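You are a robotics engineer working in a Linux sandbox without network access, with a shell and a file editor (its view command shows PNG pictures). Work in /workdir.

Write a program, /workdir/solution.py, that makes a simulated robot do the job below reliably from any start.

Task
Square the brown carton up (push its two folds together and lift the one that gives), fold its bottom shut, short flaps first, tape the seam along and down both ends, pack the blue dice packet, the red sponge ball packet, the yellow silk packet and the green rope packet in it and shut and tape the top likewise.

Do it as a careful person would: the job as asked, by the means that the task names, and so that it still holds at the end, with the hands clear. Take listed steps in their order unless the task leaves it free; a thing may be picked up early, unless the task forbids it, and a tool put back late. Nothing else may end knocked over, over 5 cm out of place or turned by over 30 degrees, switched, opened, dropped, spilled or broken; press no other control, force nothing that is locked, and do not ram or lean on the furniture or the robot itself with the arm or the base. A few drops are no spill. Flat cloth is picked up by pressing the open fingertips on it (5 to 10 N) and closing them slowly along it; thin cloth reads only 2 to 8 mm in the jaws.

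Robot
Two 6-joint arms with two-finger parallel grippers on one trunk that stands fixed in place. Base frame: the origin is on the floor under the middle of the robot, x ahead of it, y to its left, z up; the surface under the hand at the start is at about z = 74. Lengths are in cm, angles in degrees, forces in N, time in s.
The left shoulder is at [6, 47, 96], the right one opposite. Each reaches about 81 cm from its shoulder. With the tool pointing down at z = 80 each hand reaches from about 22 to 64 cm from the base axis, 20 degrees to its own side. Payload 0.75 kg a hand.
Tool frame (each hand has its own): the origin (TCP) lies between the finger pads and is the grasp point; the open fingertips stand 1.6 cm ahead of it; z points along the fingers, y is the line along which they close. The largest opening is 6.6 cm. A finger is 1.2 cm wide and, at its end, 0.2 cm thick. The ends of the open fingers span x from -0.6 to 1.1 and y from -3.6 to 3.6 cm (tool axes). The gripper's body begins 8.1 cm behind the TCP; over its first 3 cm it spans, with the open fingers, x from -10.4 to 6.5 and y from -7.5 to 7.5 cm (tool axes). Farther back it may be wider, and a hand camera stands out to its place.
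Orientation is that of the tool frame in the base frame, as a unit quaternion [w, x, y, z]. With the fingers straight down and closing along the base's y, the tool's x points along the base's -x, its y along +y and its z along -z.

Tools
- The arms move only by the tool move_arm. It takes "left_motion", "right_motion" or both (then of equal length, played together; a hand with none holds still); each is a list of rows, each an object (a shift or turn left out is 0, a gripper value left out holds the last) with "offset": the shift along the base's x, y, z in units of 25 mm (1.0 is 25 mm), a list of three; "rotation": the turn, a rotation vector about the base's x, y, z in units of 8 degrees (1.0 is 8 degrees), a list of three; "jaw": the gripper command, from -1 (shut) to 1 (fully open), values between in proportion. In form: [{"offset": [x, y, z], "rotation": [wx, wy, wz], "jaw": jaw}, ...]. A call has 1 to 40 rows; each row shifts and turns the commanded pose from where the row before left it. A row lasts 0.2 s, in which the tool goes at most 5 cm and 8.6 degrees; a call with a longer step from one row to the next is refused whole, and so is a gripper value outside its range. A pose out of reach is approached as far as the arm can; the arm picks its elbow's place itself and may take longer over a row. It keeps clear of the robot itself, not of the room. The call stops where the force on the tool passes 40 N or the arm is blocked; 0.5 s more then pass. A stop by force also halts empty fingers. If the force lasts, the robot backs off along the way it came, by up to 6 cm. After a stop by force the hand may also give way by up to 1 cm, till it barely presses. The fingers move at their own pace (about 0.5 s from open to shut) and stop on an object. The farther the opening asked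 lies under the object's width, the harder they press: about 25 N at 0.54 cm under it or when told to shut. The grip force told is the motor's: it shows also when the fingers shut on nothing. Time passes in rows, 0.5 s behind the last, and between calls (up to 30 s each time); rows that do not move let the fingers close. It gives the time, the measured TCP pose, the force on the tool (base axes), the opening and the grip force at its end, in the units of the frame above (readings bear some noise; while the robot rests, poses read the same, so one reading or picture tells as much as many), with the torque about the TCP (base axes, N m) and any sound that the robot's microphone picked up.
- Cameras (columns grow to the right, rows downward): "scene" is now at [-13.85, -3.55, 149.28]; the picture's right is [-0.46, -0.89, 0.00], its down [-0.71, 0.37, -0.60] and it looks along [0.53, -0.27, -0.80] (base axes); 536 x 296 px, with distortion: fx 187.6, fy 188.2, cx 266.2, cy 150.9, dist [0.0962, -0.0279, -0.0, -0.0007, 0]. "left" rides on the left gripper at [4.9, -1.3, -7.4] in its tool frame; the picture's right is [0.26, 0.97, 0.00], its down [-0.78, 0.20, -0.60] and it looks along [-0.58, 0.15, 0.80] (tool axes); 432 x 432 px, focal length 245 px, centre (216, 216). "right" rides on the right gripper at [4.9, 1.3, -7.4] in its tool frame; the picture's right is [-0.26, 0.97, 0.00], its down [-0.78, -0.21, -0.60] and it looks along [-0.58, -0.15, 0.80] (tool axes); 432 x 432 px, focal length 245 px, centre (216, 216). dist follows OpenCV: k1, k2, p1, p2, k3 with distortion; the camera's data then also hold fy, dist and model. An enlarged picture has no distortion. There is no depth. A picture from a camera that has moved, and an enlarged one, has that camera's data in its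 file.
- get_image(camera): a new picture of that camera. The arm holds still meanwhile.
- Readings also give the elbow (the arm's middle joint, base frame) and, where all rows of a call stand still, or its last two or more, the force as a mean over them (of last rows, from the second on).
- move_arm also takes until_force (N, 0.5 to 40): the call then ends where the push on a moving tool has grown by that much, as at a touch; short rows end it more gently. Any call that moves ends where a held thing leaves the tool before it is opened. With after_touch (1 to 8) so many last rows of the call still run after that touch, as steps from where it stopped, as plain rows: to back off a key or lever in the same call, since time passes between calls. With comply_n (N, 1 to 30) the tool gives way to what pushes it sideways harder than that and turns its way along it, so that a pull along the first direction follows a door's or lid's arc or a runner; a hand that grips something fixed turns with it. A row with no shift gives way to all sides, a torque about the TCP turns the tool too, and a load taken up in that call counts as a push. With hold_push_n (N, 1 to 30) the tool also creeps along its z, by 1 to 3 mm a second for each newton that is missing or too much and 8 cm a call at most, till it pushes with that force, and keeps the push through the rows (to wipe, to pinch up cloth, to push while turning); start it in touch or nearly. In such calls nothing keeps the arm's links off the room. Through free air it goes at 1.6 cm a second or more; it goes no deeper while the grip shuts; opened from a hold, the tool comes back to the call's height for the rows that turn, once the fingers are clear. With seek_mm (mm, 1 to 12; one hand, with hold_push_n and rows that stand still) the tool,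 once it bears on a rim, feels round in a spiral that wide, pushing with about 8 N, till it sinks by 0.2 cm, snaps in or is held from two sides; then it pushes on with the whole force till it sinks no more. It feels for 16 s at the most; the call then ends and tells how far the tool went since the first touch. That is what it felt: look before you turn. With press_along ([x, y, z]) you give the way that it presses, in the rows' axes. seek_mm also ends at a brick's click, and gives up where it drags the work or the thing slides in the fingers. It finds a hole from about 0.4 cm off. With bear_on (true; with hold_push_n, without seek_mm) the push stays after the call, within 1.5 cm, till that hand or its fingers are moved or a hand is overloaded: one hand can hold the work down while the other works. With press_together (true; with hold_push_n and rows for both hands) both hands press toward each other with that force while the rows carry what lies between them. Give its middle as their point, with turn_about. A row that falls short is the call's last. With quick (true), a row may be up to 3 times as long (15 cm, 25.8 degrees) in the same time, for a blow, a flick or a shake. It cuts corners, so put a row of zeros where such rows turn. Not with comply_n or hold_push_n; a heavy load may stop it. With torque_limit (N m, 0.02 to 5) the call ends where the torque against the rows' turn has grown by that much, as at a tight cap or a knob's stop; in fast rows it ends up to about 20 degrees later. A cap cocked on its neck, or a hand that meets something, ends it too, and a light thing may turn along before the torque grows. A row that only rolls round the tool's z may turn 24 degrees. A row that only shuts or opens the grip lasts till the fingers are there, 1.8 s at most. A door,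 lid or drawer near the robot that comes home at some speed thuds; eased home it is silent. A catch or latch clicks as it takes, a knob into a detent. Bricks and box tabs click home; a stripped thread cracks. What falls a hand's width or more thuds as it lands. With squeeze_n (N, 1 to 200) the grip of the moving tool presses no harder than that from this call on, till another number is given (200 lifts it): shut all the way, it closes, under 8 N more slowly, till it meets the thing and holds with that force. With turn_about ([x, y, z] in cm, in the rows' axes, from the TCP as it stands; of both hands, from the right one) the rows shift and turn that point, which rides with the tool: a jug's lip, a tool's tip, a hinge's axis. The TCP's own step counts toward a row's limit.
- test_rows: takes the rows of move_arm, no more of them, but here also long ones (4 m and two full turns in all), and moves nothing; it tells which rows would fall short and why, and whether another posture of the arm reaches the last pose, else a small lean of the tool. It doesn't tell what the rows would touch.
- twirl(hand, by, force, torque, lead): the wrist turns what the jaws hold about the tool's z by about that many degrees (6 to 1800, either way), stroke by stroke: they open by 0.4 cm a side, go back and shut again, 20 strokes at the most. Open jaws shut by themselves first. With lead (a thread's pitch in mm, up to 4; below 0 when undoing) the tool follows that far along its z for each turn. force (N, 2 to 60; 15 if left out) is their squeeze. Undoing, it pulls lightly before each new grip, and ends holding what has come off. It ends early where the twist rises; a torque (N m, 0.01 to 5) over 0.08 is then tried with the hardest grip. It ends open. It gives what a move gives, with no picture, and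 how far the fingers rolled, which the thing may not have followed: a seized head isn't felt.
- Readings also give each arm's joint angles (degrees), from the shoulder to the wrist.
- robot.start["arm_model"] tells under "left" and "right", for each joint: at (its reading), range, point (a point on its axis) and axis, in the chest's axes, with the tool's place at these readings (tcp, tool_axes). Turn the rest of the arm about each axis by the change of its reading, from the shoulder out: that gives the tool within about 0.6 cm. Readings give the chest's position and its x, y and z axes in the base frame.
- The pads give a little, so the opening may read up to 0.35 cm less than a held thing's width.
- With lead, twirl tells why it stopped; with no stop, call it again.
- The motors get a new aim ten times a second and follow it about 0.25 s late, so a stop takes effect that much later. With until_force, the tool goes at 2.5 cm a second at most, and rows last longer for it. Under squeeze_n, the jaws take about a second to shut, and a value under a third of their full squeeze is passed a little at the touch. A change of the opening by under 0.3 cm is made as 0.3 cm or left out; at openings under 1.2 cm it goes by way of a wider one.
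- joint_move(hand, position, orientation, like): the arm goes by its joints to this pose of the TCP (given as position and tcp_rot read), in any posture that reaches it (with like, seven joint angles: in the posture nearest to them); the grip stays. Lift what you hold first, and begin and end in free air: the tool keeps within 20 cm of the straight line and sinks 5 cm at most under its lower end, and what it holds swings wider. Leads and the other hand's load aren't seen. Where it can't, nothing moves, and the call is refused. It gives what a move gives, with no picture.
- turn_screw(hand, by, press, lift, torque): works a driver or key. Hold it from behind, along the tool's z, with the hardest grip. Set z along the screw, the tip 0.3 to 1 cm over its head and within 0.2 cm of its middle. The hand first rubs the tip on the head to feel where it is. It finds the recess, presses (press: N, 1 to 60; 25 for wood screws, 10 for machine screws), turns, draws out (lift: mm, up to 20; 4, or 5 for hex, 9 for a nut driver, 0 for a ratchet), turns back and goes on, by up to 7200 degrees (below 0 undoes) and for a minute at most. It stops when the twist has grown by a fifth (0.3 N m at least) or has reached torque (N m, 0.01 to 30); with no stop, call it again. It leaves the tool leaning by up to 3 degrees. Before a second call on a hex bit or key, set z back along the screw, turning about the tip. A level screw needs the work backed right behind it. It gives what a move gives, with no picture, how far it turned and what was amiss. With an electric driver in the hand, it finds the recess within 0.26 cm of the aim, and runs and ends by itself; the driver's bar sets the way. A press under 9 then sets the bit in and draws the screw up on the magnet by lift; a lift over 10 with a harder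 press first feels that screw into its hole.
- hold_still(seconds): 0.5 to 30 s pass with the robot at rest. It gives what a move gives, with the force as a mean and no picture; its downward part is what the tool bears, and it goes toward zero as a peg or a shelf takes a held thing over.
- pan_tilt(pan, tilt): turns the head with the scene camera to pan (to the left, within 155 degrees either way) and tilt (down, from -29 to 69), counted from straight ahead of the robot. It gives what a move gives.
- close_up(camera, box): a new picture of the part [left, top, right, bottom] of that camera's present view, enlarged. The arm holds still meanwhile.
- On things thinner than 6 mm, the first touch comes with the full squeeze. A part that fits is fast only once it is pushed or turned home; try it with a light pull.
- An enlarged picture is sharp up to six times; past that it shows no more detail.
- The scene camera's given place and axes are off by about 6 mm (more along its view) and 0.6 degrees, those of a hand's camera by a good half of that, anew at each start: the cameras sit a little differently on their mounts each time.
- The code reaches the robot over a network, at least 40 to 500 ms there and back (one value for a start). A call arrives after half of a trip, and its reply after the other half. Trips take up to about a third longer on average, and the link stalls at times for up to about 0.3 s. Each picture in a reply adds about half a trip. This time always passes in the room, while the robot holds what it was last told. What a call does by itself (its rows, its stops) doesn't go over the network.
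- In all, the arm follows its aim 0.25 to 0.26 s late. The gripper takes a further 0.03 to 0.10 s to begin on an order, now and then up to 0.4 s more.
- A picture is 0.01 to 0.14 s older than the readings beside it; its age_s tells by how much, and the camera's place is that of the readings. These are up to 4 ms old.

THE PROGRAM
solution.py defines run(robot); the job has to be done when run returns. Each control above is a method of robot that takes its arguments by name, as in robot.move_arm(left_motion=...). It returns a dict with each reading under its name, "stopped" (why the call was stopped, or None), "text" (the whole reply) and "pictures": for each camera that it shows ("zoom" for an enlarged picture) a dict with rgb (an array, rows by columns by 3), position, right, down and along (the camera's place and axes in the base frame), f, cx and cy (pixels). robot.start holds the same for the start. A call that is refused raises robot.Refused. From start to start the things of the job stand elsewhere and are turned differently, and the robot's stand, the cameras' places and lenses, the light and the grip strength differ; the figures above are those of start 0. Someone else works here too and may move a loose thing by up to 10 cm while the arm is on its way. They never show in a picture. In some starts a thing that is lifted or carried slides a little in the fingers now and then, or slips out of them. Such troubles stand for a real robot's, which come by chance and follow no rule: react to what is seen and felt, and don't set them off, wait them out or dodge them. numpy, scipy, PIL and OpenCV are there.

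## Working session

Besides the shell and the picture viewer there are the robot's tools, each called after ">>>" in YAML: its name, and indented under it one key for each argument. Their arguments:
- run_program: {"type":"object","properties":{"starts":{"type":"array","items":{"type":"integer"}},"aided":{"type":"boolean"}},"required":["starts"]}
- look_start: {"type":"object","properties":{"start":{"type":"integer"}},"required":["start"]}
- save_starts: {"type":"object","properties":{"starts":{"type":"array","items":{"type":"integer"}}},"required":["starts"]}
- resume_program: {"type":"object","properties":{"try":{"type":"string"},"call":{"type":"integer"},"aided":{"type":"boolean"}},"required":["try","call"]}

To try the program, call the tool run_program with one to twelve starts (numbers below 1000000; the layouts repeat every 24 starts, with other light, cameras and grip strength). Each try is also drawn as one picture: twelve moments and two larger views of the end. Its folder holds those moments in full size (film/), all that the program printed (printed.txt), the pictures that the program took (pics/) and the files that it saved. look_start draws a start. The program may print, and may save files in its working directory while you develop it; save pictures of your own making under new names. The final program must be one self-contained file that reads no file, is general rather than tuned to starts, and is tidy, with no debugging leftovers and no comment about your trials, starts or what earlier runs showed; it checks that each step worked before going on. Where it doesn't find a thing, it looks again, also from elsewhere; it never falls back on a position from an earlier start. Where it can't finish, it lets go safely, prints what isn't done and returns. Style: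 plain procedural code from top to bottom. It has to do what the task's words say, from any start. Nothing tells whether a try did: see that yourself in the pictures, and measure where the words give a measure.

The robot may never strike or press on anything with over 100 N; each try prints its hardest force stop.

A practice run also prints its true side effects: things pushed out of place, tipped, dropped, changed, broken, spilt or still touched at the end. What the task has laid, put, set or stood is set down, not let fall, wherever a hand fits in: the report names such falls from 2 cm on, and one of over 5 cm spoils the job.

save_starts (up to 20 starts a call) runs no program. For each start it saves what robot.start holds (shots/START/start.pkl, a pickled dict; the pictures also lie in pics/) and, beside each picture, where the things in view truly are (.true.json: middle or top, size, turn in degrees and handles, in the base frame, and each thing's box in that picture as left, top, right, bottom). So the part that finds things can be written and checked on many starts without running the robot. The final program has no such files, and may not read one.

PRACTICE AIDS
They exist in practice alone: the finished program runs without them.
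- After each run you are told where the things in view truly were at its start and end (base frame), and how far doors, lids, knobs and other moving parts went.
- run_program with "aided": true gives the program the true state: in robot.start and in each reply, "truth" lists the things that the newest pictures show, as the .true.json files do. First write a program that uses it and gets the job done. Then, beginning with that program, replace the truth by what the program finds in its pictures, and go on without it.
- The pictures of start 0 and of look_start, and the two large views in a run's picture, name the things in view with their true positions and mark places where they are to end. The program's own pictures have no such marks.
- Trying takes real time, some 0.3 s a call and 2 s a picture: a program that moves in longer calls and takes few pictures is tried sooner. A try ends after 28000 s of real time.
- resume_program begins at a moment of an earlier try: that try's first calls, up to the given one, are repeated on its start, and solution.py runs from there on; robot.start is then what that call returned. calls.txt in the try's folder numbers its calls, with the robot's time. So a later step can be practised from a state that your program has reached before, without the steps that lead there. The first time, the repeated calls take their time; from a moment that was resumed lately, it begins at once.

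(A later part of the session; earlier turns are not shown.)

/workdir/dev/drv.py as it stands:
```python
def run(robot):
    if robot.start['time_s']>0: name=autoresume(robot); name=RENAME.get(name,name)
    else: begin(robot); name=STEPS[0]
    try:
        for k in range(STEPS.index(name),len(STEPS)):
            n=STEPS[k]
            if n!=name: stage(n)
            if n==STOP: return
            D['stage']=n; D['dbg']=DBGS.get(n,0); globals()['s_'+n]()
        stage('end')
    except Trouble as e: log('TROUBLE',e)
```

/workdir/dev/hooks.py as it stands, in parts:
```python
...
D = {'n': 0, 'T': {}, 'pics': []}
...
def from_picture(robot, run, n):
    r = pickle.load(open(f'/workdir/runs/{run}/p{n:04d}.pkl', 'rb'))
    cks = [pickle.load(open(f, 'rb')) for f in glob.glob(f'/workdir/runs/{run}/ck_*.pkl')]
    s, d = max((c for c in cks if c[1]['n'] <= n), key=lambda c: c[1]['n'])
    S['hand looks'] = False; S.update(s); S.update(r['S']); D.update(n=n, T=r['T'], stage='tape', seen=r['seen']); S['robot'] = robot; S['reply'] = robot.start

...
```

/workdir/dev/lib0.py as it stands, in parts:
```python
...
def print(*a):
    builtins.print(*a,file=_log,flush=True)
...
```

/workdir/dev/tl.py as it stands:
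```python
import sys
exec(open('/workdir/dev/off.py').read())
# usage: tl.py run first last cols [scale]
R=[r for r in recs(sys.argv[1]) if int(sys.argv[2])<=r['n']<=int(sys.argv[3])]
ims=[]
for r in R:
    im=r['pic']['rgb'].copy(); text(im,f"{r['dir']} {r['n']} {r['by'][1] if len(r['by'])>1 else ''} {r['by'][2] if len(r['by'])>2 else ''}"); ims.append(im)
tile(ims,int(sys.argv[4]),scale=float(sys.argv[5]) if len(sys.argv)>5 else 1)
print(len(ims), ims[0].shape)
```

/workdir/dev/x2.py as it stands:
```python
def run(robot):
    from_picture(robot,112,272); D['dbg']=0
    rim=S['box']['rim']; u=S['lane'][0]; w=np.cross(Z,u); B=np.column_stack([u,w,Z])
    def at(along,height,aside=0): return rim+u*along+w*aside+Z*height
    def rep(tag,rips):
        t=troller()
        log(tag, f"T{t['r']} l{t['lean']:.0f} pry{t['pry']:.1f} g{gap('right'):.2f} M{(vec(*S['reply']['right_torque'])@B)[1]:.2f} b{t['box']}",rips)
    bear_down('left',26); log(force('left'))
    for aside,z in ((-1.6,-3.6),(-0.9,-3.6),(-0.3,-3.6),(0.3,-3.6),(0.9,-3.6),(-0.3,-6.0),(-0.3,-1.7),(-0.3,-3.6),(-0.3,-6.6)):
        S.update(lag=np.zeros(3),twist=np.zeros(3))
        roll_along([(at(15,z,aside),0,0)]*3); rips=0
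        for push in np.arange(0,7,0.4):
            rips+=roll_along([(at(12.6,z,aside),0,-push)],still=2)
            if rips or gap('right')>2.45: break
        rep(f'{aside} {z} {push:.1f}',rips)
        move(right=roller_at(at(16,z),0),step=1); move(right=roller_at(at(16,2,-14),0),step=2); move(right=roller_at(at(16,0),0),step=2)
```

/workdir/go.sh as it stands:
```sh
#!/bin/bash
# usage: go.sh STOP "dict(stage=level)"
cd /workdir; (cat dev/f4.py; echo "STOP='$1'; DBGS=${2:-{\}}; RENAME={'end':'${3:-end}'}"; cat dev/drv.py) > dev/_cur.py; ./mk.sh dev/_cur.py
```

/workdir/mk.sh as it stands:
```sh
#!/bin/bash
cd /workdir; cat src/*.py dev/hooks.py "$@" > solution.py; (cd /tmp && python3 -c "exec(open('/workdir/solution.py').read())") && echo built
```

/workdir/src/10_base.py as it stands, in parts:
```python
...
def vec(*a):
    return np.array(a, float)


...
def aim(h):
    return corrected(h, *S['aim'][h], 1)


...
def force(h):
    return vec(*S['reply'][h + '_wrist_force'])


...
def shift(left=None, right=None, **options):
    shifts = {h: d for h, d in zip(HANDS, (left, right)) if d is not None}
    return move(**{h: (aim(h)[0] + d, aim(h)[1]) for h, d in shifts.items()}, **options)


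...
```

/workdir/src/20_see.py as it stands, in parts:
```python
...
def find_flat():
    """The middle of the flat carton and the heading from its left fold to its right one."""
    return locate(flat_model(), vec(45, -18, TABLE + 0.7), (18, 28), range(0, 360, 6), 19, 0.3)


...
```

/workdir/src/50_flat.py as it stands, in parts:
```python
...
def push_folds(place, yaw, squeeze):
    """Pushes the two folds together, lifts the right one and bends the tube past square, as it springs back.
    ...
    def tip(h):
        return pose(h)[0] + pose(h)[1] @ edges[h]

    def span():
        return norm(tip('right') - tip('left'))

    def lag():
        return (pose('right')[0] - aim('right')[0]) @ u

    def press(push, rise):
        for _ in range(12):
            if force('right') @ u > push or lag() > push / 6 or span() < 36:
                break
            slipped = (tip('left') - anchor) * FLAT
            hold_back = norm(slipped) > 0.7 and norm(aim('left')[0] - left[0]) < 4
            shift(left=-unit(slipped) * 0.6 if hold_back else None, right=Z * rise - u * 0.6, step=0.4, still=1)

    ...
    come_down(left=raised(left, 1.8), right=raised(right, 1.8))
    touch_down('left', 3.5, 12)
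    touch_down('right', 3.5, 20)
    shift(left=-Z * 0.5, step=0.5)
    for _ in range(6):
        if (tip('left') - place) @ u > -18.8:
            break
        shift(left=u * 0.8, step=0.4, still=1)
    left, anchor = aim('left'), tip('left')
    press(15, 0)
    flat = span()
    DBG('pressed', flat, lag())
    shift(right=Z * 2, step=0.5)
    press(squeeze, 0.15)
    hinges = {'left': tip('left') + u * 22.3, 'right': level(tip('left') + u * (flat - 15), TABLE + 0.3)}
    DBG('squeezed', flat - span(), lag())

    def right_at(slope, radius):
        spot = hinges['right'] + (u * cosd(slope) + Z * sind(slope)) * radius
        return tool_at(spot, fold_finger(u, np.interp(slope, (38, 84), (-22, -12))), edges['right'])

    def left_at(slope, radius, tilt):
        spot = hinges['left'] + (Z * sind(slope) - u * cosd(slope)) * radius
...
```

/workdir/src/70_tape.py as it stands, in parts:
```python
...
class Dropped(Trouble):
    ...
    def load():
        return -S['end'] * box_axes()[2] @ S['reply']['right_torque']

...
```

```bash
cd /workdir && for s in 54 53 59; do echo == $s; awk '/#### ck square /{p=1} /#### ck stand /{p=0} p' runs/155_start$s/log.txt | sed 's/  */ /g; s/\[ /[/g' | cut -c1-110 | head -34; done; grep -h "edge\|S\['edge'\]" runs/155_start54/log.txt | head -3; python3 - <<'E'
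import pickle
for s in (54,53,59):
    S,d=pickle.load(open(f'/workdir/runs/155_start{s}/ck_square.pkl','rb')); print(s,S['edge'],{h:o.round(1) for h,o in S['offsets'].items()})
E
grep "cal " runs/155_start54/log.txt | cut -c1-200
```

```text
== 54
[87] #### ck square t=153.1
[89] flat [41.7 -16.8 74.7] 243 err [-0.2 0.3] 0
[108] flat [33.7 -18. 74.7] 257 err [-0. 0.3] 1
[125] flat [33.5 -18.2 74.7] 258 err [-0.2 0.2] 0
[139] flat [33.8 -18. 74.7] 259 err [-0.2 0.3] 0
[153] flat [33.9 -18. 74.7] 260 err [-0.1 0.3] 1
[161] touch left True tip z 73.77
[163] touch right True tip z 73.92
[187] push_folds 25 [35.5 -12.4 74. ]
[188] box [35.5 -5.6 81.8] -98 fit 0.33 2 skew 12/87 [2 1 3 5] [2 1 3 5] wall 2
[189] box [35.6 -5.7 81.8] -99 fit 0.31 1 skew 12/87 [2 1 -1 1] [2 1 -1 1] wall 2
[191] flat [33.7 -18.9 74.7] 260 err [-0.2 0.2] 0
[198] touch left True tip z 73.80
[200] touch right True tip z 73.92
[224] push_folds 28 [35.2 -13.1 74. ]
[225] box [42.8 -5.9 81.8] -100 fit 0.33 1 skew -3/87 [2 2 0 2] [2 2 0 2] wall 2
[226] box [42.8 -5.8 81.8] -100 fit 0.35 1 skew -3/87 [2 2 0 1] [2 2 0 1] wall 2
[228] flat [33.6 -19.8 74.7] 260 err [-0.1 0.3] 1
[235] touch left True tip z 73.80
[237] touch right True tip z 73.93
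[261] push_folds 31 [34.8 -13.9 74. ]
[262] box [35.4 -5.4 81.8] -99 fit 0.30 1 skew -7/87 [0 -2 2 0] [0 -2 2 0] wall 2
[263] box [36.7 -5.2 81.8] -99 fit 0.31 1 skew -6/87 [2 0 1 0] [2 0 1 0] wall 2
[265] flat [33.4 -20.4 74.7] 260 err [-0.2 0.3] 0
[272] touch left True tip z 73.80
[274] touch right True tip z 73.93
[298] push_folds 22 [34.7 -14.6 74. ]
[299] box [35.3 -5.8 81.8] -98 fit 0.30 2 skew -8/87 [0 3 -2 0] [0 3 -2 0] wall 2
[300] box [35.3 -5.6 81.8] -99 fit 0.34 1 skew -6/87 [2 -1 2 2] [2 -1 2 2] wall 2
[302] flat [33.2 -21.1 74.7] 260 err [-0.2 0.3] 0
[309] touch left True tip z 73.79
[311] touch right True tip z 73.94
[335] push_folds 28 [34.5 -15.3 74. ]
[336] box [35.3 -6.2 81.8] -98 fit 0.29 2 skew -8/87 [0 1 0 0] [0 1 0 0] wall 2
== 53
[86] #### ck square t=133.0
[88] flat [46.4 -17. 74.7] 264 err [0.1 -0.1] 0
[102] flat [42.4 -17.4 74.7] 265 err [0.1 -0. ] 0
[110] touch left True tip z 73.76
[112] touch right True tip z 73.96
[134] push_folds 25 None
[136] flat [44.2 -23.5 74.7] 265 err [0.8 -0.3] 0
[141] STOP row 3 (right hand): at 54 N call move
[150] flat [43.2 -20.2 74.7] 263 err [0. -0.] -1
[164] flat [42.3 -17.3 74.7] 267 err [0.2 -0. ] 0
[171] touch left True tip z 73.74
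[173] touch right True tip z 73.98
[203] push_folds 28 [43.8 -8.8 74. ]
[204] box [45. -10.2 81.8] -95 fit 1.06 0 skew 6/6 [-1 0 3 -4] [-1 0 3 -4] wall 84
== 59
[87] #### ck square t=149.6
[89] flat [47.1 -16.1 74.7] 285 err [0.8 0.1] 1
[108] flat [41.9 -15.6 74.7] 271 err [0.8 0.2] 1
[115] touch left True tip z 74.13
[118] touch right True tip z 74.25
[138] push_folds 25 None
[140] flat [39.2 -22.8 74.7] 283 err [0.7 -0.1] 0
[157] flat [38.4 -18.7 74.7] 277 err [0.7 0.1] 0
[164] touch left True tip z 74.17
[166] touch right True tip z 74.25
[195] push_folds 28 [38.2 -11.4 74. ]
[196] box [38.8 -12.1 81.8] -83 fit 0.87 1 skew 6/7 [-2 -1 7 -10] [-2 -1 7 -10] wall 83
54 24.0 {'left': array([ 0.7,  0.1,  0.6, -0.9,  0.3, -0.3]), 'right': array([-0. ,  0.4, -0.2,  1. , -0.4,  0.8])}
53 29.0 {'left': array([-0. ,  0.1,  0.2, -0.6, -1.6,  2.2]), 'right': array([-1.6, -0.2,  0.4,  3.6, -0.2,  1.7])}
59 28.5 {'left': array([-0.3, -0.1,  0.1,  1.4, -1.1, -1.1]), 'right': array([ 0.3, -0.3, -0.1, -0.1, -1.8,  3.4])}
[56] cal [ 0.7  0.1  0.6 -0.9  0.3 -0.3 -0.   0.4 -0.2  1.  -0.4  0.8  0.4  0.2  0.2  0.5  0.6  0.1] 0.24
```

```bash
cd /workdir && ./go.sh stand "dict(square=3)"; cat src/30_calibrate.py
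```

```text
built


# ---------------------------------------------------------------- calibration

# The last 4 cm of an open finger in tool axes: four corners at its end and four farther up.
FINGER = np.vstack([block((-0.14, 0.85), (3.28, 3.47), (1.6,)), block((-1.63, 1.63), (3.71, 5.25), (-2.4,))])
FINGERS = np.vstack([FINGER, FINGER * vec(1, -1, 1)])

# Postures that show the fingers to the scene camera: x, y, z, heading, tilt and roll.
POSTURES = {
    'left': [(36, 20, 90, -90, 20, 0), (42, 20, 90, -60, 55, 90), (48, 20, 90, -120, 55, 180),
             (48, 20, 86, -120, 20, 0), (30, 20, 90, -90, 40, -90), (30, -10, 90, -120, 55, -90),
             (30, -10, 90, -90, 55, 0), (42, -10, 90, -90, 55, 0)],
    'right': [(30, -45, 90, 150, 20, 180), (42, -45, 90, 60, 55, 135), (30, -45, 90, 90, 20, 0),
              (30, -15, 90, 150, 20, 45), (30, -5, 90, 90, 55, 90), (30, -5, 86, 90, 40, 0),
              (48, -15, 86, 120, 20, 0), (48, -5, 90, 90, 55, -45)]}

# The usual size of six joint offsets for each arm, and of the camera's shift and turn.
USUAL_ERRORS = np.r_[[1.3, 0.9, 0.9, 3, 1.7, 2.5] * 2, [0.45] * 3, [0.4] * 3]


def sight(h):
    """A close picture of an open hand, with the readings that go with it."""
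    p, R = reading(h)
    q = inverse(h, p, R)
    cam = look_at(p + R[:, 2], 10)
    light = cv2.GaussianBlur(cam['rgb'].max(2) + 12.0, (0, 0), 0.8)
    return {'hand': h, 'joints': q, 'rest': p - forward(h, q)[0], 'cam': cam, 'light': light}


def seen_at(view, errors, points):
    """Where points of the tool would show in a sight, given all the errors."""
    first = 6 * HANDS.index(view['hand'])
    p, R = forward(view['hand'], view['joints'] + errors[first:first + 6])
    return project(camera(view['cam'], errors[12:]), p + view['rest'] + points @ R.T)


def finger_outline(view, errors):
    """Points of the tool along the outline of its fingertips, and the outward direction at each."""
    points, normals = [], []
    for finger in np.split(FINGERS, 2):
        uv = seen_at(view, errors, finger)
        hull = cv2.convexHull(uv.astype(np.float32), returnPoints=False).ravel()
        for a, b in zip(hull, np.roll(hull, -1)):
            d = uv[b] - uv[a]
            if min(a, b) < 4 and norm(d) > 2:
                out = unit([d[1], -d[0]])
                n = max(2, int(norm(d) / 3))
                points += [finger[a] + (finger[b] - finger[a]) * (k + 0.5) / n for k in range(n)]
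                normals += [out * np.sign(out @ (uv[a] - uv.mean(0)))] * n
    return np.array(points), np.array(normals)


def fingers_roughly(view, errors, reach):
    """Slides the outline over the picture till it is dark inside and light outside."""
    points, normals = finger_outline(view, errors)
    steps = np.arange(-reach, reach + 1, 2.0)
    shifts = np.stack(np.meshgrid(steps, steps), -1).reshape(-1, 1, 2)
    uv = seen_at(view, errors, points) + shifts
    contrast = np.log(sample(view['light'], uv + 2.5 * normals) / sample(view['light'], uv - 2 * normals))
    shift = shifts[np.clip(contrast, -0.3, 0.4).mean(1).argmax(), 0]
    points = np.array([points.mean(0)] * 2)
    return points, np.eye(2), seen_at(view, errors, points) + shift


def fingers_exactly(view, errors, reach):
    """The step from dark to light that lies next to each point of the outline."""
    points, normals = finger_outline(view, errors)
    uv = seen_at(view, errors, points)
    k = np.arange(-reach, reach + 0.1, 0.25)[:, None, None]
    rise = sample(view['light'], uv + (k + 1) * normals) - sample(view['light'], uv + (k - 1) * normals)
    rise *= np.exp(-(k[..., 0] / reach) ** 2 / 2) / sample(view['light'], uv - 3 * normals)
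    best = rise.argmax(0)
    clear = (rise.max(0) > 0.15) & (best > 0) & (best < len(k) - 1)
    return points[clear], normals[clear], (uv + k[best, 0] * normals)[clear]


def fit_errors(views):
    """The joint offsets and camera error that explain the sights, and the usual miss in pixels."""
    errors = np.zeros(18)
    for measure, reach in ((fingers_roughly, 50), (fingers_roughly, 16), (fingers_exactly, 5),
                           (fingers_exactly, 3), (fingers_exactly, 2.5)):
        found = [measure(view, errors, reach) for view in views]

        def misses(x):
            return np.concatenate([((seen_at(view, x, points) - uv) * normals).sum(1)
                                   for view, (points, normals, uv) in zip(views, found)])

        def cost(x):
            e = misses(x)
            return np.r_[0.3 * e / (1 + (e / 2) ** 2) ** 0.25, x / USUAL_ERRORS]

        errors = least_squares(cost, errors, loss='soft_l1', max_nfev=25).x
    return errors, np.median(np.abs(misses(errors)))


def calibrate():
    """Finds how far the arms' readings and the scene camera are off, from pictures of the fingers."""
    views = []
    for moved in (vec(0, 0, 0), vec(3, -3, 2)):
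        for h in HANDS:
            for x, y, z, a, tilt, roll in POSTURES[h]:
                place, R = vec(x, y, z) + moved, tilted(heading(a), tilt, roll)
                travel(**{h: (place + Z * 4, R, 6.6)})
                move(**{h: (place, R)}, still=2)
                views.append(sight(h))
            park(h)
        errors, miss = fit_errors(views)
        if miss < 0.6:
            break
    S.update(offsets={'left': errors[:6], 'right': errors[6:12]}, lens=errors[12:])
```

```bash
cd /workdir && cat > dev/x1.py <<'E'
def run(robot):
    from_picture(robot, RUN, N); D['stage'] = 'square'; D['dbg'] = 3; D['at'] = vec(33, -20, 76); D['half'] = 17
    place, yaw = find_flat()
    for sq in SQ:
        push_folds(place, yaw, sq)
E
(echo "RUN,N,SQ='155_start54',153,(25,)"; cat dev/x1.py) > dev/x2.py; ./mk.sh dev/x2.py
```

```text
built
```

>>> resume_program:
  try: "155_start54"
  call: 153
  aided: true

```text
start 54: the program ran to its end; ended at 385 s after 64 calls; force stops 0; side effects: none; picture: runs/156_start54/film.png
truly, at the start (base frame, cm): blue dice packet middle [42.4, 29.5, 76.0], turned 178.0 degrees; brown carton inside top [41.3, -8.4, 81.8], turned -117.0 degrees; red sponge ball packet middle [47.4, 22.6, 76.5], turned 173.0 degrees; yellow silk packet middle [41.8, 16.4, 75.8], turned 177.0 degrees; green rope packet middle [45.3, 9.9, 76.3], turned 172.0 degrees; brown carton back bottom flap middle [30.5, -19.6, 75.1], turned to 0.0 degrees (shut 90.0, open 0.0); brown carton front bottom flap middle [37.4, -6.3, 74.2], turned to 0.0 degrees (shut 90.0, open 0.0); brown carton left bottom flap middle [39.3, -3.4, 74.8], turned to 0.0 degrees (shut 90.0, open 0.0); brown carton back wall middle [38.4, -23.7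, 75.1], turned to 178.0 degrees (shut 90.0, open 0.0); brown carton left wall middle [46.9, -7.3, 74.8], turned to 2.0 degrees (shut 90.0, open 0.0); brown carton back top flap middle [46.3, -27.8, 75.1], turned to 0.0 degrees (shut 90.0, open 0.0); brown carton front top flap middle [53.2, -14.5, 74.2], turned to 0.0 degrees (shut 90.0, open 0.0); brown carton left top flap middle [54.4, -11.2, 74.8], turned to 0.0 degrees (shut 90.0, open 0.0); stock tray middle [44.1, 19.8, 74.6], turned 175.0 degrees; red tape gun middle [50.8, -43.2, 76.9], turned 8.0 degrees
truly, at the end (base frame, cm): brown carton middle [35.4, -11.4, 74.2], turned -101.0 degrees; blue dice packet middle [42.4, 29.5, 76.0], turned 178.0 degrees; brown carton inside top [31.0, -10.5, 81.8], turned -101.0 degrees; red sponge ball packet middle [47.4, 22.6, 76.5], turned 173.0 degrees; yellow silk packet middle [41.8, 16.4, 75.8], turned 177.0 degrees; green rope packet middle [45.3, 9.9, 76.3], turned 172.0 degrees; red tape gun middle [46.1, -46.3, 76.9], turned 24.0 degrees; brown carton right wall middle [31.8, -29.5, 74.4], turned to 2.0 degrees (shut 90.0, open 0.0); brown carton right bottom flap middle [23.5, -27.8, 74.4], turned to -0.0 degrees (shut 90.0, open 0.0); brown carton back wall middle [32.5, -26.1, 75.1], turned to 178.0 degrees (shut 90.0, open 0.0); brown carton back bottom flap middle [23.8, -24.3, 75.1], turned to 0.0 degrees (shut 90.0, open 0.0); brown carton back top flap middle [41.2, -27.8, 75.1], turned to 0.0 degrees (shut 90.0, open 0.0); red t-shirt middle [64.4, 47.6, 79.0], its own corners (two of the hem, then the upper outer ends) [[60.1, 37.8, 74.6], [61.9, 41.0, 74.5], [68.4, 38.0, 77.4], [66.9, 38.0, 74.8]], the middle of its top edge [66.6, 53.4, 82.3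], 12% lying open
truly, parts that move: brown carton back bottom flap turns from 90 (shut) to 0 (open) degrees: 0 at the start, 0 to 0 on the way, 0 at the end; brown carton front bottom flap turns from 90 (shut) to 0 (open) degrees: 0 at the start, 0 to 0.1 on the way, 0.1 at the end; brown carton left bottom flap turns from 90 (shut) to 0 (open) degrees: 0 at the start, 0 to 0 on the way, 0 at the end; brown carton back wall turns from 90 (shut) to 0 (open) degrees: 178 at the start, 178 to 178 on the way, 178 at the end; brown carton left wall turns from 90 (shut) to 0 (open) degrees: 2 at the start, 2 to 2 on the way, 2 at the end; brown carton back top flap turns from 90 (shut) to 0 (open) degrees: 0 at the start, 0 to 0 on the way, 0 at the end; brown carton front top flap turns from 90 (shut) to 0 (open) degrees: 0 at the start, 0 to 0.1 on the way, 0.1 at the end; brown carton left top flap turns from 90 (shut) to 0 (open) degrees: 0 at the start, 0 to 0 on the way, 0 at the end
```

```bash
cd /workdir && sed 's/  */ /g; s/\[ /[/g' runs/156_start54/log.txt | grep -v " A " | cut -c1-200 | head -32; python3 dev/tl.py '156*' 168 196 3 0.66
```

```text
[155] flat [33.9 -18. 74.7] 260 err [-0.1 0.3] 1
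[163] touch left True tip z 73.78
[165] touch right True tip z 73.94
[167] l[37.7 1.6 73.8] F[-1 1 3] [35.4, -10.9, 74.2] -101.0 0
[169] l[37.8 1.1 73.8] F[-9 11 7] [35.4, -10.9, 74.2] -101.0 0
[171] l[38. 0.5 73.8] F[-8 12 9] [35.4, -10.9, 74.2] -101.0 0
[173] r[30. -39.1 74.4] F[-4 -8 9] [35.4, -10.9, 74.2] -101.0 0
[175] r[30. -39.1 74.4] F[-10 -16 18] [35.4, -10.9, 74.2] -101.0 0
[175] pressed [39.0, 1.1] t=308.8 | l p[38.5 1.1 75.2] e[0.7 0.5 0.5] a0.5 F[-5.8 8.9 5.2] g0.0 | r p[30.3 -39.8 75.8] e[-0.1 -1.1 0. ] a1.8 F[-10.3 -15.9 18.3] g2.14
[178] r[29.7 -38.1 75.8] F[0 0 -9] [35.4, -10.9, 74.2] -101.0 0
[180] r[29.7 -37.6 76.1] F[-1 0 -8] [35.4, -10.9, 74.2] -101.0 0
[182] r[29.8 -36.9 76.2] F[0 -2 -7] [35.4, -10.9, 74.2] -101.0 0
[184] r[29.8 -36.4 76.3] F[-1 -1 -7] [35.4, -10.9, 74.2] -101.0 0
[186] r[30. -35.9 76.4] F[-2 -1 -7] [35.4, -10.9, 74.2] -101.0 0
[188] r[30. -35.3 76.5] F[-1 -1 -8] [35.4, -10.9, 74.2] -101.0 0
[188] squeezed [3.6, 0.4] t=320.8 | l p[38.5 1.1 75.2] e[0.7 0.5 0.5] a0.5 F[-3.6 7. 7.4] g0.0 | r p[30.2 -35.9 78. ] e[-0.7 -0.2 -0.6] a1.2 F[-0.6 -1. -7.5] g2.03
[191] l[38. 0.4 73.8] F[-3 8 8] r[31.3 -35. 82.1] F[-2 0 -9] [35.4, -10.9, 74.2] -101.0 0
[191] 40 [3.2] t=325.7 | l p[38.5 1.1 75.2] e[0.7 0.5 0.5] a0.5 F[-3.2 7.5 7.9] g0.0 | r p[31.6 -35.7 83.6] e[-0.5 -0.2 -0.8] a0.9 F[-1.5 0.2 -9.1] g2.03
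[194] l[37.4 -0.1 74.5] F[3 -3 -8] r[31.4 -34.5 83.3] F[0 0 -8] [35.4, -11.1, 74.4] -101.0 1
[196] l[37.6 -0.8 77.4] F[11 -12 -7] r[31.7 -33.2 85.3] F[1 0 -8] [35.4, -11.4, 74.2] -101.0 0
[198] l[37.6 -1.1 79.7] F[9 -8 -8] r[32.3 -30.3 87.3] F[-3 -1 -7] [35.4, -11.4, 74.2] -101.0 0
[200] l[37.5 -1.8 81.9] F[6 -7 -8] r[33. -26.5 89. ] F[-8 -6 -2] [35.4, -11.4, 74.2] -101.0 0
[202] l[37.4 -2.4 83.8] F[2 -1 -8] r[33.7 -23.2 88.8] F[-8 -6 -1] [35.4, -11.4, 74.2] -101.0 0
[204] l[37.4 -3.5 85.9] F[2 -3 -7] r[33.9 -21.3 88.3] F[-8 -6 1] [35.4, -11.4, 74.2] -101.0 0
[206] l[37.2 -4. 86.3] F[0 0 -5] r[34.2 -20.6 88.3] F[-7 -7 0] [35.4, -11.4, 74.2] -101.0 0
[206] 135 [15.8] t=342.9 | l p[37.8 -2.7 87.1] e[0. 0.2 -1.2] a1.6 F[0.3 -0.2 -4.8] g0.0 | r p[34.4 -21. 89.9] e[-0.2 -0.5 -0.5] a0.6 F[-7.4 -6.9 -0.2] g2.03
[210] l[38.3 0.9 75.8] F[-8 9 4] r[32.8 -29.9 89.6] F[10 6 -3] [35.4, -11.4, 74.2] -101.0 0
[210] back t=374.3 | l p[38.8 1.7 77.2] e[0.2 0.1 0.4] a0.6 F[-8.5 9. 3.6] g0.0 | r p[33.1 -30.3 91.1] e[0.1 -0.1 -0.6] a0.7 F[10.4 5.8 -2.8] g2.03
[213] l[38.4 3.4 75.5] F[9 -10 -9] r[32.5 -31.9 89.7] F[9 4 -3] [35.4, -11.4, 74.2] -101.0 0
[215] l[40.3 10.7 87.7] F[9 -7 -5] r[31.5 -34.8 92.4] F[1 1 -7] [35.4, -11.4, 74.2] -101.0 0
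[217] push_folds 25 [35.7 -12.4 74. ]
16 (294, 536, 3)
```

View /workdir/view/a.png

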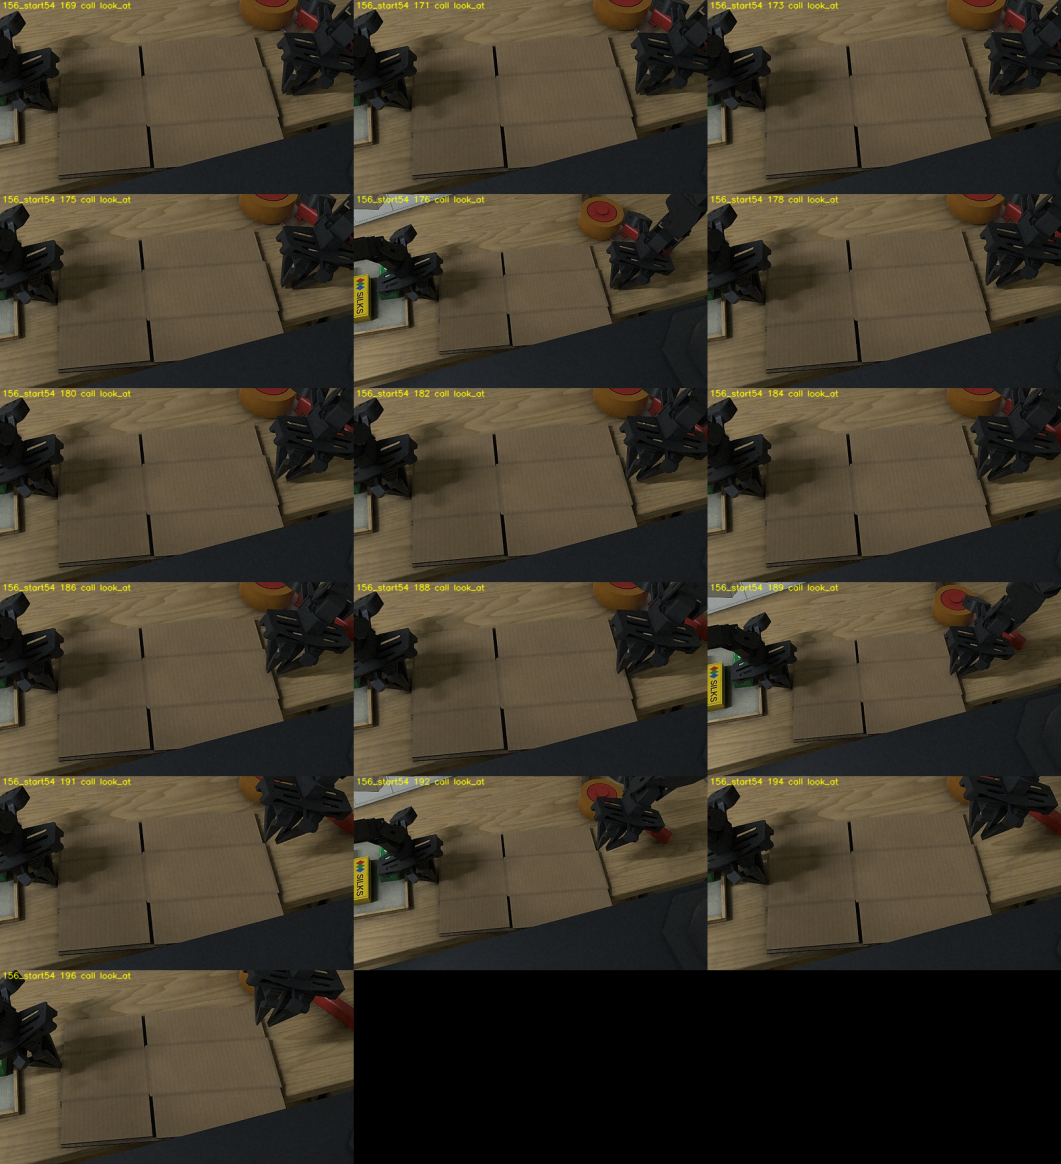

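```bash
cd /workdir && for f in runs/*/log.txt; do n=${f:5:3}; [ $((10#$n)) -ge 55 ] && grep -h -A30 "pressed \[" $f | awk -v f=${f:5:12} '/pressed \[/{p=$3" "$4; F=$0; sub(/.*F\[/,"F[",F)} /squeezed \[/{print f, p, F, "sq", $3, $4}' ; done | sed 's/  */ /g' | tail -40
```

```text
130_start10/ [37.0, 2.1] F[ -0.3 -14.6 5.9] g1.96 sq [0.4, 4.2]
130_start11/ [36.9, 3.4] F[ -6.4 -15.7 3.3] g1.76 sq [0.1, 5.2]
130_start2/l [36.9, 2.2] F[ -8.8 -14.9 7. ] g1.78 sq [0.3, 4.5]
130_start3/l [36.9, 1.8] F[ -9. -13.5 10.5] g2.03 sq [0.4, 4.3]
130_start5/l [37.0, 2.5] F[ -9. -13.6 6.4] g1.81 sq [0.2, 5.2]
130_start9/l [34.2, 0.6] F[ 6.5 -4.4 -0.9] g1.99 sq [0.2, 0.4]
130_start9/l [34.9, 0.1] F[ 5.4 -2.8 -1.7] g2.02 sq [0.1, -0.0]
130_start9/l [35.6, 0.0] F[ 5.2 -2.1 2.1] g2.02 sq [0.2, -0.1]
130_start9/l [34.4, 0.2] F[ 6.2 -2.6 -1.6] g2.02 sq [0.2, 0.1]
130_start9/l [34.5, 0.2] F[ 6.1 -2.4 -1.3] g2.02 sq [0.2, 0.0]
130_start9/l [35.8, 0.2] F[ 7.3 -3.3 -1.8] g1.99 sq [0.1, 0.0]
142_start7/l [36.9, 2.7] F[ 1.7 -15.4 6.6] g1.95 sq [0.3, 4.7]
143_start7/l [36.7, 2.7] F[ 3.2 -15.4 3.5] g1.82 sq [0.2, 4.5]
145_start1/l [36.8, 2.5] F[ -1.6 -15.6 10.6] g1.9 sq [0.4, 4.7]
145_start18/ [38.7, 2.2] F[-13.9 -18.1 18.7] g2.23 sq [1.6, 4.4]
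145_start19/ [37.0, 2.5] F[ 1.9 -17.9 3.5] g1.94 sq [0.3, 4.1]
145_start7/l [36.9, 2.7] F[ 2.6 -15.6 6.1] g1.9 sq [0.3, 4.4]
152_start33/ [38.4, 1.7] F[ -2. -15.2 8.5] g2.05 sq [1.9, 3.6]
156_start54/ [39.0, 1.1] F[-10.3 -15.9 18.3] g2.14 sq [3.6, 0.4]
```

```bash
cd /workdir && python3 - <<'E'
def sub(f,a,b):
    s=open(f).read(); assert s.count(a)==1,(f,a,s.count(a)); open(f,'w').write(s.replace(a,b))
f='src/50_flat.py'
sub(f,'''    left, anchor = aim('left'), tip('left')
    press(15, 0)
''','''    left, anchor = aim('left'), tip('left')
    for _ in range(10):
        if span() < 37.6 or lag() > 3:
            break
        shift(right=Z * 0.2 * (force('right')[2] > 12) - u * 0.5, step=0.4, still=1)
    press(15, 0)
''')
E
(echo "RUN,N,SQ='155_start54',153,(25,)"; cat dev/x1.py) > dev/x2.py; ./mk.sh dev/x2.py
```

```text
built
```

>>> resume_program:
  try: "155_start54"
  call: 153
  aided: true

```text
start 54: the program ran to its end; ended at 393 s after 72 calls; force stops 0; side effects: none; picture: runs/157_start54/film.png
truly, at the start (base frame, cm): blue dice packet middle [42.4, 29.5, 76.0], turned 178.0 degrees; brown carton inside top [41.3, -8.4, 81.8], turned -117.0 degrees; red sponge ball packet middle [47.4, 22.6, 76.5], turned 173.0 degrees; yellow silk packet middle [41.8, 16.4, 75.8], turned 177.0 degrees; green rope packet middle [45.3, 9.9, 76.3], turned 172.0 degrees; brown carton back bottom flap middle [30.5, -19.6, 75.1], turned to 0.0 degrees (shut 90.0, open 0.0); brown carton front bottom flap middle [37.4, -6.3, 74.2], turned to 0.0 degrees (shut 90.0, open 0.0); brown carton left bottom flap middle [39.3, -3.4, 74.8], turned to 0.0 degrees (shut 90.0, open 0.0); brown carton back wall middle [38.4, -23.7, 75.1],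 turned to 178.0 degrees (shut 90.0, open 0.0); brown carton left wall middle [46.9, -7.3, 74.8], turned to 2.0 degrees (shut 90.0, open 0.0); brown carton back top flap middle [46.3, -27.8, 75.1], turned to 0.0 degrees (shut 90.0, open 0.0); brown carton front top flap middle [53.2, -14.5, 74.2], turned to 0.0 degrees (shut 90.0, open 0.0); brown carton left top flap middle [54.4, -11.2, 74.8], turned to 0.0 degrees (shut 90.0, open 0.0); stock tray middle [44.1, 19.8, 74.6], turned 175.0 degrees; red tape gun middle [50.8, -43.2, 76.9], turned 8.0 degrees
truly, at the end (base frame, cm): brown carton middle [37.5, -9.8, 74.2], turned -99.0 degrees; blue dice packet middle [42.4, 29.5, 76.0], turned 178.0 degrees; red sponge ball packet middle [47.4, 22.6, 76.5], turned 173.0 degrees; yellow silk packet middle [41.8, 16.4, 75.8], turned 177.0 degrees; green rope packet middle [45.3, 9.9, 76.3], turned 172.0 degrees; red tape gun middle [46.1, -46.3, 76.9], turned 24.0 degrees; brown carton right wall middle [35.7, -21.7, 81.8], turned to 83.4 degrees (shut 90.0, open 0.0); brown carton right bottom flap middle [27.3, -20.4, 81.8], turned to -0.0 degrees (shut 90.0, open 0.0); brown carton right top flap middle [44.1, -23.0, 81.8], turned to -0.0 degrees (shut 90.0, open 0.0); brown carton back wall middle [37.2, -11.4, 89.4], turned to 96.6 degrees (shut 90.0, open 0.0); brown carton back bottom flap middle [28.5, -10.1, 89.4], turned to 0.0 degrees (shut 90.0, open 0.0); brown carton back top flap middle [46.0, -12.8, 89.4], turned to 0.0 degrees (shut 90.0, open 0.0); red t-shirt middle [64.4, 47.6, 79.0], its own corners (two of the hem, then the upper outer ends) [[60.1, 37.8, 74.6], [61.9, 41.0, 74.5], [68.4, 38.0, 77.4], [66.9, 38.0, 74.8]], the middle of its top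 edge [66.6, 53.4, 82.3], 12% lying open
truly, parts that move: brown carton back bottom flap turns from 90 (shut) to 0 (open) degrees: 0 at the start, 0 to 0 on the way, 0 at the end; brown carton front bottom flap turns from 90 (shut) to 0 (open) degrees: 0 at the start, 0 to 0.1 on the way, 0.1 at the end; brown carton left bottom flap turns from 90 (shut) to 0 (open) degrees: 0 at the start, 0 to 0 on the way, 0 at the end; brown carton back wall turns from 90 (shut) to 0 (open) degrees: 178 at the start, 45 to 178 on the way, 96.6 at the end; brown carton left wall turns from 90 (shut) to 0 (open) degrees: 2 at the start, 2 to 135 on the way, 83.4 at the end; brown carton back top flap turns from 90 (shut) to 0 (open) degrees: 0 at the start, 0 to 0 on the way, 0 at the end; brown carton front top flap turns from 90 (shut) to 0 (open) degrees: 0 at the start, 0 to 0.3 on the way, 0.3 at the end; brown carton left top flap turns from 90 (shut) to 0 (open) degrees: 0 at the start, 0 to 0 on the way, 0 at the end
```

```bash
cd /workdir && sed 's/  */ /g; s/\[ /[/g' runs/157_start54/log.txt | grep -v " A " | cut -c1-130 | sed -n '7,26p'; cp src/50_flat.py /tmp/50_new.py; python3 - <<'E'
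s=open('/workdir/src/50_flat.py').read()
open('/workdir/src/50_flat.py','w').write(s.replace("    for _ in range(10):\n        if span() < 37.6","    for _ in range(0):\n        if span() < 37.6"))
E
(echo "RUN,N,SQ='155_start53',102,(25,)"; cat dev/x1.py | sed 's/vec(33, -20, 76)/vec(42,-24,76)/; s/place, yaw = find_flat()/place, yaw = vec(42.4,-17.4,74.7),265/') > dev/x2.py; ./mk.sh dev/x2.py; cp /tmp/50_new.py src/50_flat.py
```

```text
[173] r[30. -39.1 74.4] F[-2 -7 8] [35.4, -10.9, 74.2] -101.0 0
[175] r[30. -39.1 74.4] F[-8 -13 15] [35.4, -10.9, 74.2] -101.0 0
[177] r[29.8 -37.8 74.5] F[-4 -1 0] [35.4, -10.9, 74.2] -101.0 0
[179] r[30. -37.2 74.5] F[-6 -3 3] [35.4, -10.8, 74.2] -101.0 0
[181] r[30.2 -37.2 74.5] F[-6 -8 5] [35.5, -10.8, 74.2] -101.0 0
[183] r[30.4 -37. 74.4] F[-9 -12 9] [35.7, -10.6, 74.2] -101.0 0
[185] r[30.5 -36.6 74.3] F[-9 -13 6] [36.0, -10.3, 74.3] -101.0 1
[187] r[30.7 -36.2 74.3] F[-10 -15 10] [36.4, -9.9, 74.3] -102.0 1
[187] pressed [36.8, 1.4] t=320.2 | l p[39.3 1.7 75.3] e[1.6 1.1 0.5] a1.5 F[-1.3 9.8 7.6] g0.0 | r p[30.9 -36.8 75.8] e[-0.1 -1.4
[190] r[30.4 -36. 75.8] F[-2 -10 -9] [36.4, -9.8, 74.7] -102.0 2
[192] l[38.9 1. 73.8] F[4 8 9] r[30.4 -35.9 75.8] F[-4 -17 -8] lw=8 rw=8 [36.4, -9.8, 74.3] -102.0 1
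[194] l[39. 1.1 73.8] F[7 6 10] r[30.6 -35.8 75.9] F[-8 -19 -7] lw=8 rw=8 [36.5, -9.8, 74.3] -102.0 1
[196] l[39.1 1.2 73.8] F[7 9 10] r[30.8 -35.7 76. ] F[-5 -24 -8] lw=8 rw=8 [36.6, -9.7, 74.3] -102.0 1
[198] l[39.3 1.3 73.8] F[7 13 13] r[31. -35.6 76. ] F[-8 -30 -3] lw=8 rw=8 [36.7, -9.6, 74.3] -102.0 1
[198] squeezed [0.2, 3.2] t=330.5 | l p[39.7 1.9 75.3] e[3.9 2.7 0.5] a3.3 F[6.6 12.8 12.7] g0.0 | r p[31.2 -36.2 77.5] e[-0.2 -3.
[201] l[39.5 1.9 73.8] F[-9 18 10] r[33.5 -33.3 82.1] F[-3 -11 -5] lw=34 rw=34 [37.6, -9.2, 74.3] -99.0 1
[201] 40 [1.3] t=335.7 | l p[40. 2.5 75.2] e[1.4 1.4 0.5] a1.5 F[-9.2 18.3 10.2] g0.0 | r p[33.8 -33.9 83.6] e[0.1 -1.6 -0.8] a2.0
[204] l[39.9 2.1 74.3] F[0 6 -7] r[33.5 -32.4 83.1] F[-1 -8 -6] lw=40 rw=40 [37.8, -9.0, 74.6] -100.0 2
[206] l[40.2 1.4 77.1] F[13 -6 -9] r[33.8 -30.8 85.2] F[-1 -6 -5] lw=58 rw=58 [37.9, -9.5, 76.0] -100.0 9
[208] l[39.6 0.4 79.8] F[10 -6 -9] r[34.1 -27.6 87.7] F[-8 -6 -4] lw=83 rw=83 [37.4, -10.2, 77.3] -99.0 17
built
```

>>> resume_program:
  try: "155_start53"
  call: 102
  aided: true

```text
start 53: the program ran to its end; ended at 217 s after 54 calls; force stops 0; side effects: none; picture: runs/158_start53/film.png
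truly, at the start (base frame, cm): brown carton middle [47.1, -9.4, 74.2], turned -96.0 degrees; blue dice packet middle [40.4, 16.0, 76.0], turned -93.0 degrees; brown carton inside top [42.6, -9.0, 81.8], turned -96.0 degrees; red sponge ball packet middle [47.4, 20.9, 76.5], turned -98.0 degrees; yellow silk packet middle [53.5, 15.3, 75.8], turned -94.0 degrees; green rope packet middle [60.0, 18.6, 76.3], turned -99.0 degrees; stock tray middle [50.1, 17.6, 74.6], turned -96.0 degrees; brown carton front bottom flap middle [38.2, -8.5, 74.2], turned to 0.0 degrees (shut 90.0, open 0.0); brown carton left bottom flap middle [39.0, -5.1, 74.8], turned to 0.0 degrees (shut 90.0, open 0.0); brown carton back bottom flap middle [36.8, -23.5, 75.1], turned to 0.0 degrees (shut 90.0, open 0.0); brown carton left wall middle [47.4, -5.9, 74.8], turned to 2.0 degrees (shut 90.0, open 0.0); brown carton back wall middle [45.6, -24.3, 75.1], turned to 178.0 degrees (shut 90.0, open 0.0); brown carton left top flap middle [55.9, -6.7, 74.8], turned to 0.0 degrees (shut 90.0, open 0.0); brown carton front top flap middle [55.9, -10.3, 74.2], turned to 0.0 degrees (shut 90.0, open 0.0)
truly, at the end (base frame, cm): brown carton middle [44.3, -15.7, 75.5], turned -95.0 degrees; blue dice packet middle [40.4, 16.0, 76.0], turned -93.0 degrees; brown carton inside top [39.7, -14.5, 83.0], turned -95.0 degrees; red sponge ball packet middle [47.4, 20.9, 76.5], turned -98.0 degrees; yellow silk packet middle [53.5, 15.3, 75.8], turned -94.0 degrees; green rope packet middle [60.0, 18.6, 76.3], turned -99.0 degrees; brown carton right bottom flap middle [34.3, -33.3, 78.0], turned to -0.1 degrees (shut 90.0, open 0.0); brown carton back bottom flap middle [34.2, -29.6, 78.8],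 turned to 0.0 degrees (shut 90.0, open 0.0); brown carton right wall middle [42.7, -34.0, 78.2], turned to 6.0 degrees (shut 90.0, open 0.0); red tape gun middle [46.8, -47.7, 76.9], turned 30.0 degrees; brown carton back wall middle [43.0, -30.3, 79.0], turned to 174.0 degrees (shut 90.0, open 0.0); brown carton right top flap middle [51.2, -34.6, 78.5], turned to 0.9 degrees (shut 90.0, open 0.0); brown carton back top flap middle [51.9, -31.0, 79.3], turned to -0.3 degrees (shut 90.0, open 0.0)
truly, parts that move: brown carton front bottom flap turns from 90 (shut) to 0 (open) degrees: 0 at the start, 0 to 1.2 on the way, 1.2 at the end; brown carton left bottom flap turns from 90 (shut) to 0 (open) degrees: 0 at the start, -0.8 to 0 on the way, -0.8 at the end; brown carton back bottom flap turns from 90 (shut) to 0 (open) degrees: 0 at the start, 0 to 0 on the way, 0 at the end; brown carton left wall turns from 90 (shut) to 0 (open) degrees: 2 at the start, 2 to 17.4 on the way, 6 at the end; brown carton back wall turns from 90 (shut) to 0 (open) degrees: 178 at the start, 162.6 to 178 on the way, 174 at the end; brown carton left top flap turns from 90 (shut) to 0 (open) degrees: 0 at the start, -0.1 to 0.1 on the way, 0.1 at the end; brown carton front top flap turns from 90 (shut) to 0 (open) degrees: 0 at the start, 0 to 0.5 on the way, 0.1 at the end; brown carton back top flap turns from 90 (shut) to 0 (open) degrees: 0 at the start, -0.3 to 0 on the way, -0.3 at the end
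```

```bash
cd /workdir && sed 's/  */ /g; s/\[ /[/g' runs/158_start53/log.txt | grep -v " A " | cut -c1-130 | head -32
```

```text
[109] touch left True tip z 73.76
[111] touch right True tip z 73.96
[113] l[44.3 2.3 73.8] F[-7 5 4] [42.9, -9.9, 74.2] -95.0 0
[115] l[44.4 1.6 73.8] F[-8 7 4] [42.9, -9.9, 74.2] -95.0 0
[117] l[44.5 1.1 73.8] F[-10 10 6] [42.9, -9.9, 74.2] -95.0 0
[119] r[40.5 -38.7 74.4] F[2 -4 1] [42.9, -9.9, 74.2] -95.0 0
[121] r[40.4 -37.9 74.4] F[-4 -2 3] [42.9, -9.9, 74.2] -95.0 0
[123] r[40.3 -37. 74.4] F[-6 -1 4] [42.9, -9.9, 74.2] -95.0 0
[125] r[40.6 -37. 74.4] F[-5 -5 5] [43.0, -9.9, 74.2] -94.0 0
[127] r[40.6 -36.9 74.4] F[-5 -8 3] [43.0, -9.9, 74.2] -94.0 0
[129] r[40.7 -36.6 74.4] F[-6 -8 4] [43.3, -9.5, 74.2] -95.0 0
[131] r[40.8 -36.4 74.4] F[-6 -10 4] [43.5, -9.3, 74.2] -95.0 0
[133] l[45.2 1.7 73.8] F[0 8 8] r[41. -36.3 74.4] F[-9 -14 6] [43.6, -9.2, 74.2] -95.0 0
[135] l[45.3 1.7 73.8] F[5 5 8] r[41.3 -36.3 74.4] F[-10 -17 7] [43.8, -9.2, 74.2] -94.0 0
[135] pressed [36.9, 2.8] t=192.8 | l p[45.7 2.4 75.2] e[2.1 1.8 0.5] a1.3 F[4.6 5.2 8.2] g0.0 | r p[41.6 -36.9 75.9] e[0.4 -2.9 0
[138] r[41.3 -36.1 75.5] F[-2 -13 -8] [43.8, -9.2, 74.5] -95.0 2
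[140] l[45.4 1.8 73.8] F[8 4 8] r[41.2 -36.1 75.6] F[-1 -16 -7] [43.8, -9.2, 74.5] -95.0 2
[142] l[45.5 1.9 73.8] F[10 6 8] r[41.2 -36. 75.6] F[-2 -20 -7] [43.8, -9.1, 74.6] -95.0 2
[144] l[45.5 1.9 73.8] F[8 7 9] r[41.6 -36. 75.8] F[-3 -22 -6] [44.0, -9.1, 74.6] -94.0 2
[144] squeezed [0.1, 4.3] t=199.0 | l p[45.9 2.6 75.2] e[3.7 3.1 0.5] a3.1 F[8.5 7.4 8.8] g0.0 | r p[41.9 -36.6 77.3] e[0.5 -4.4 -
[147] l[46.5 3. 73.8] F[-12 18 8] r[42.9 -33.7 82. ] F[0 -9 -8] lw=17 [45.0, -8.0, 75.3] -94.0 6
[147] 40 [0.3] t=203.8 | l p[46.9 3.7 75.2] e[1.8 1.8 0.5] a1.6 F[-12.1 18. 8.3] g0.0 | r p[43.2 -34.3 83.5] e[0.3 -2.1 -0.9] a2.2
[150] r[42.3 -35.4 75.2] F[1 0 6] [44.8, -8.4, 74.5] -94.0 2
[152] l[44.9 3.5 73.8] F[14 -12 -5] r[42.2 -37. 75. ] F[2 3 2] [44.8, -10.0, 74.4] -95.0 1
[154] l[45.9 11.4 85.6] F[13 -9 -5] r[41.6 -40.3 77.2] F[9 1 -8] lw=4 [44.4, -13.5, 74.9] -95.0 4
[156] push_folds 25 None
```

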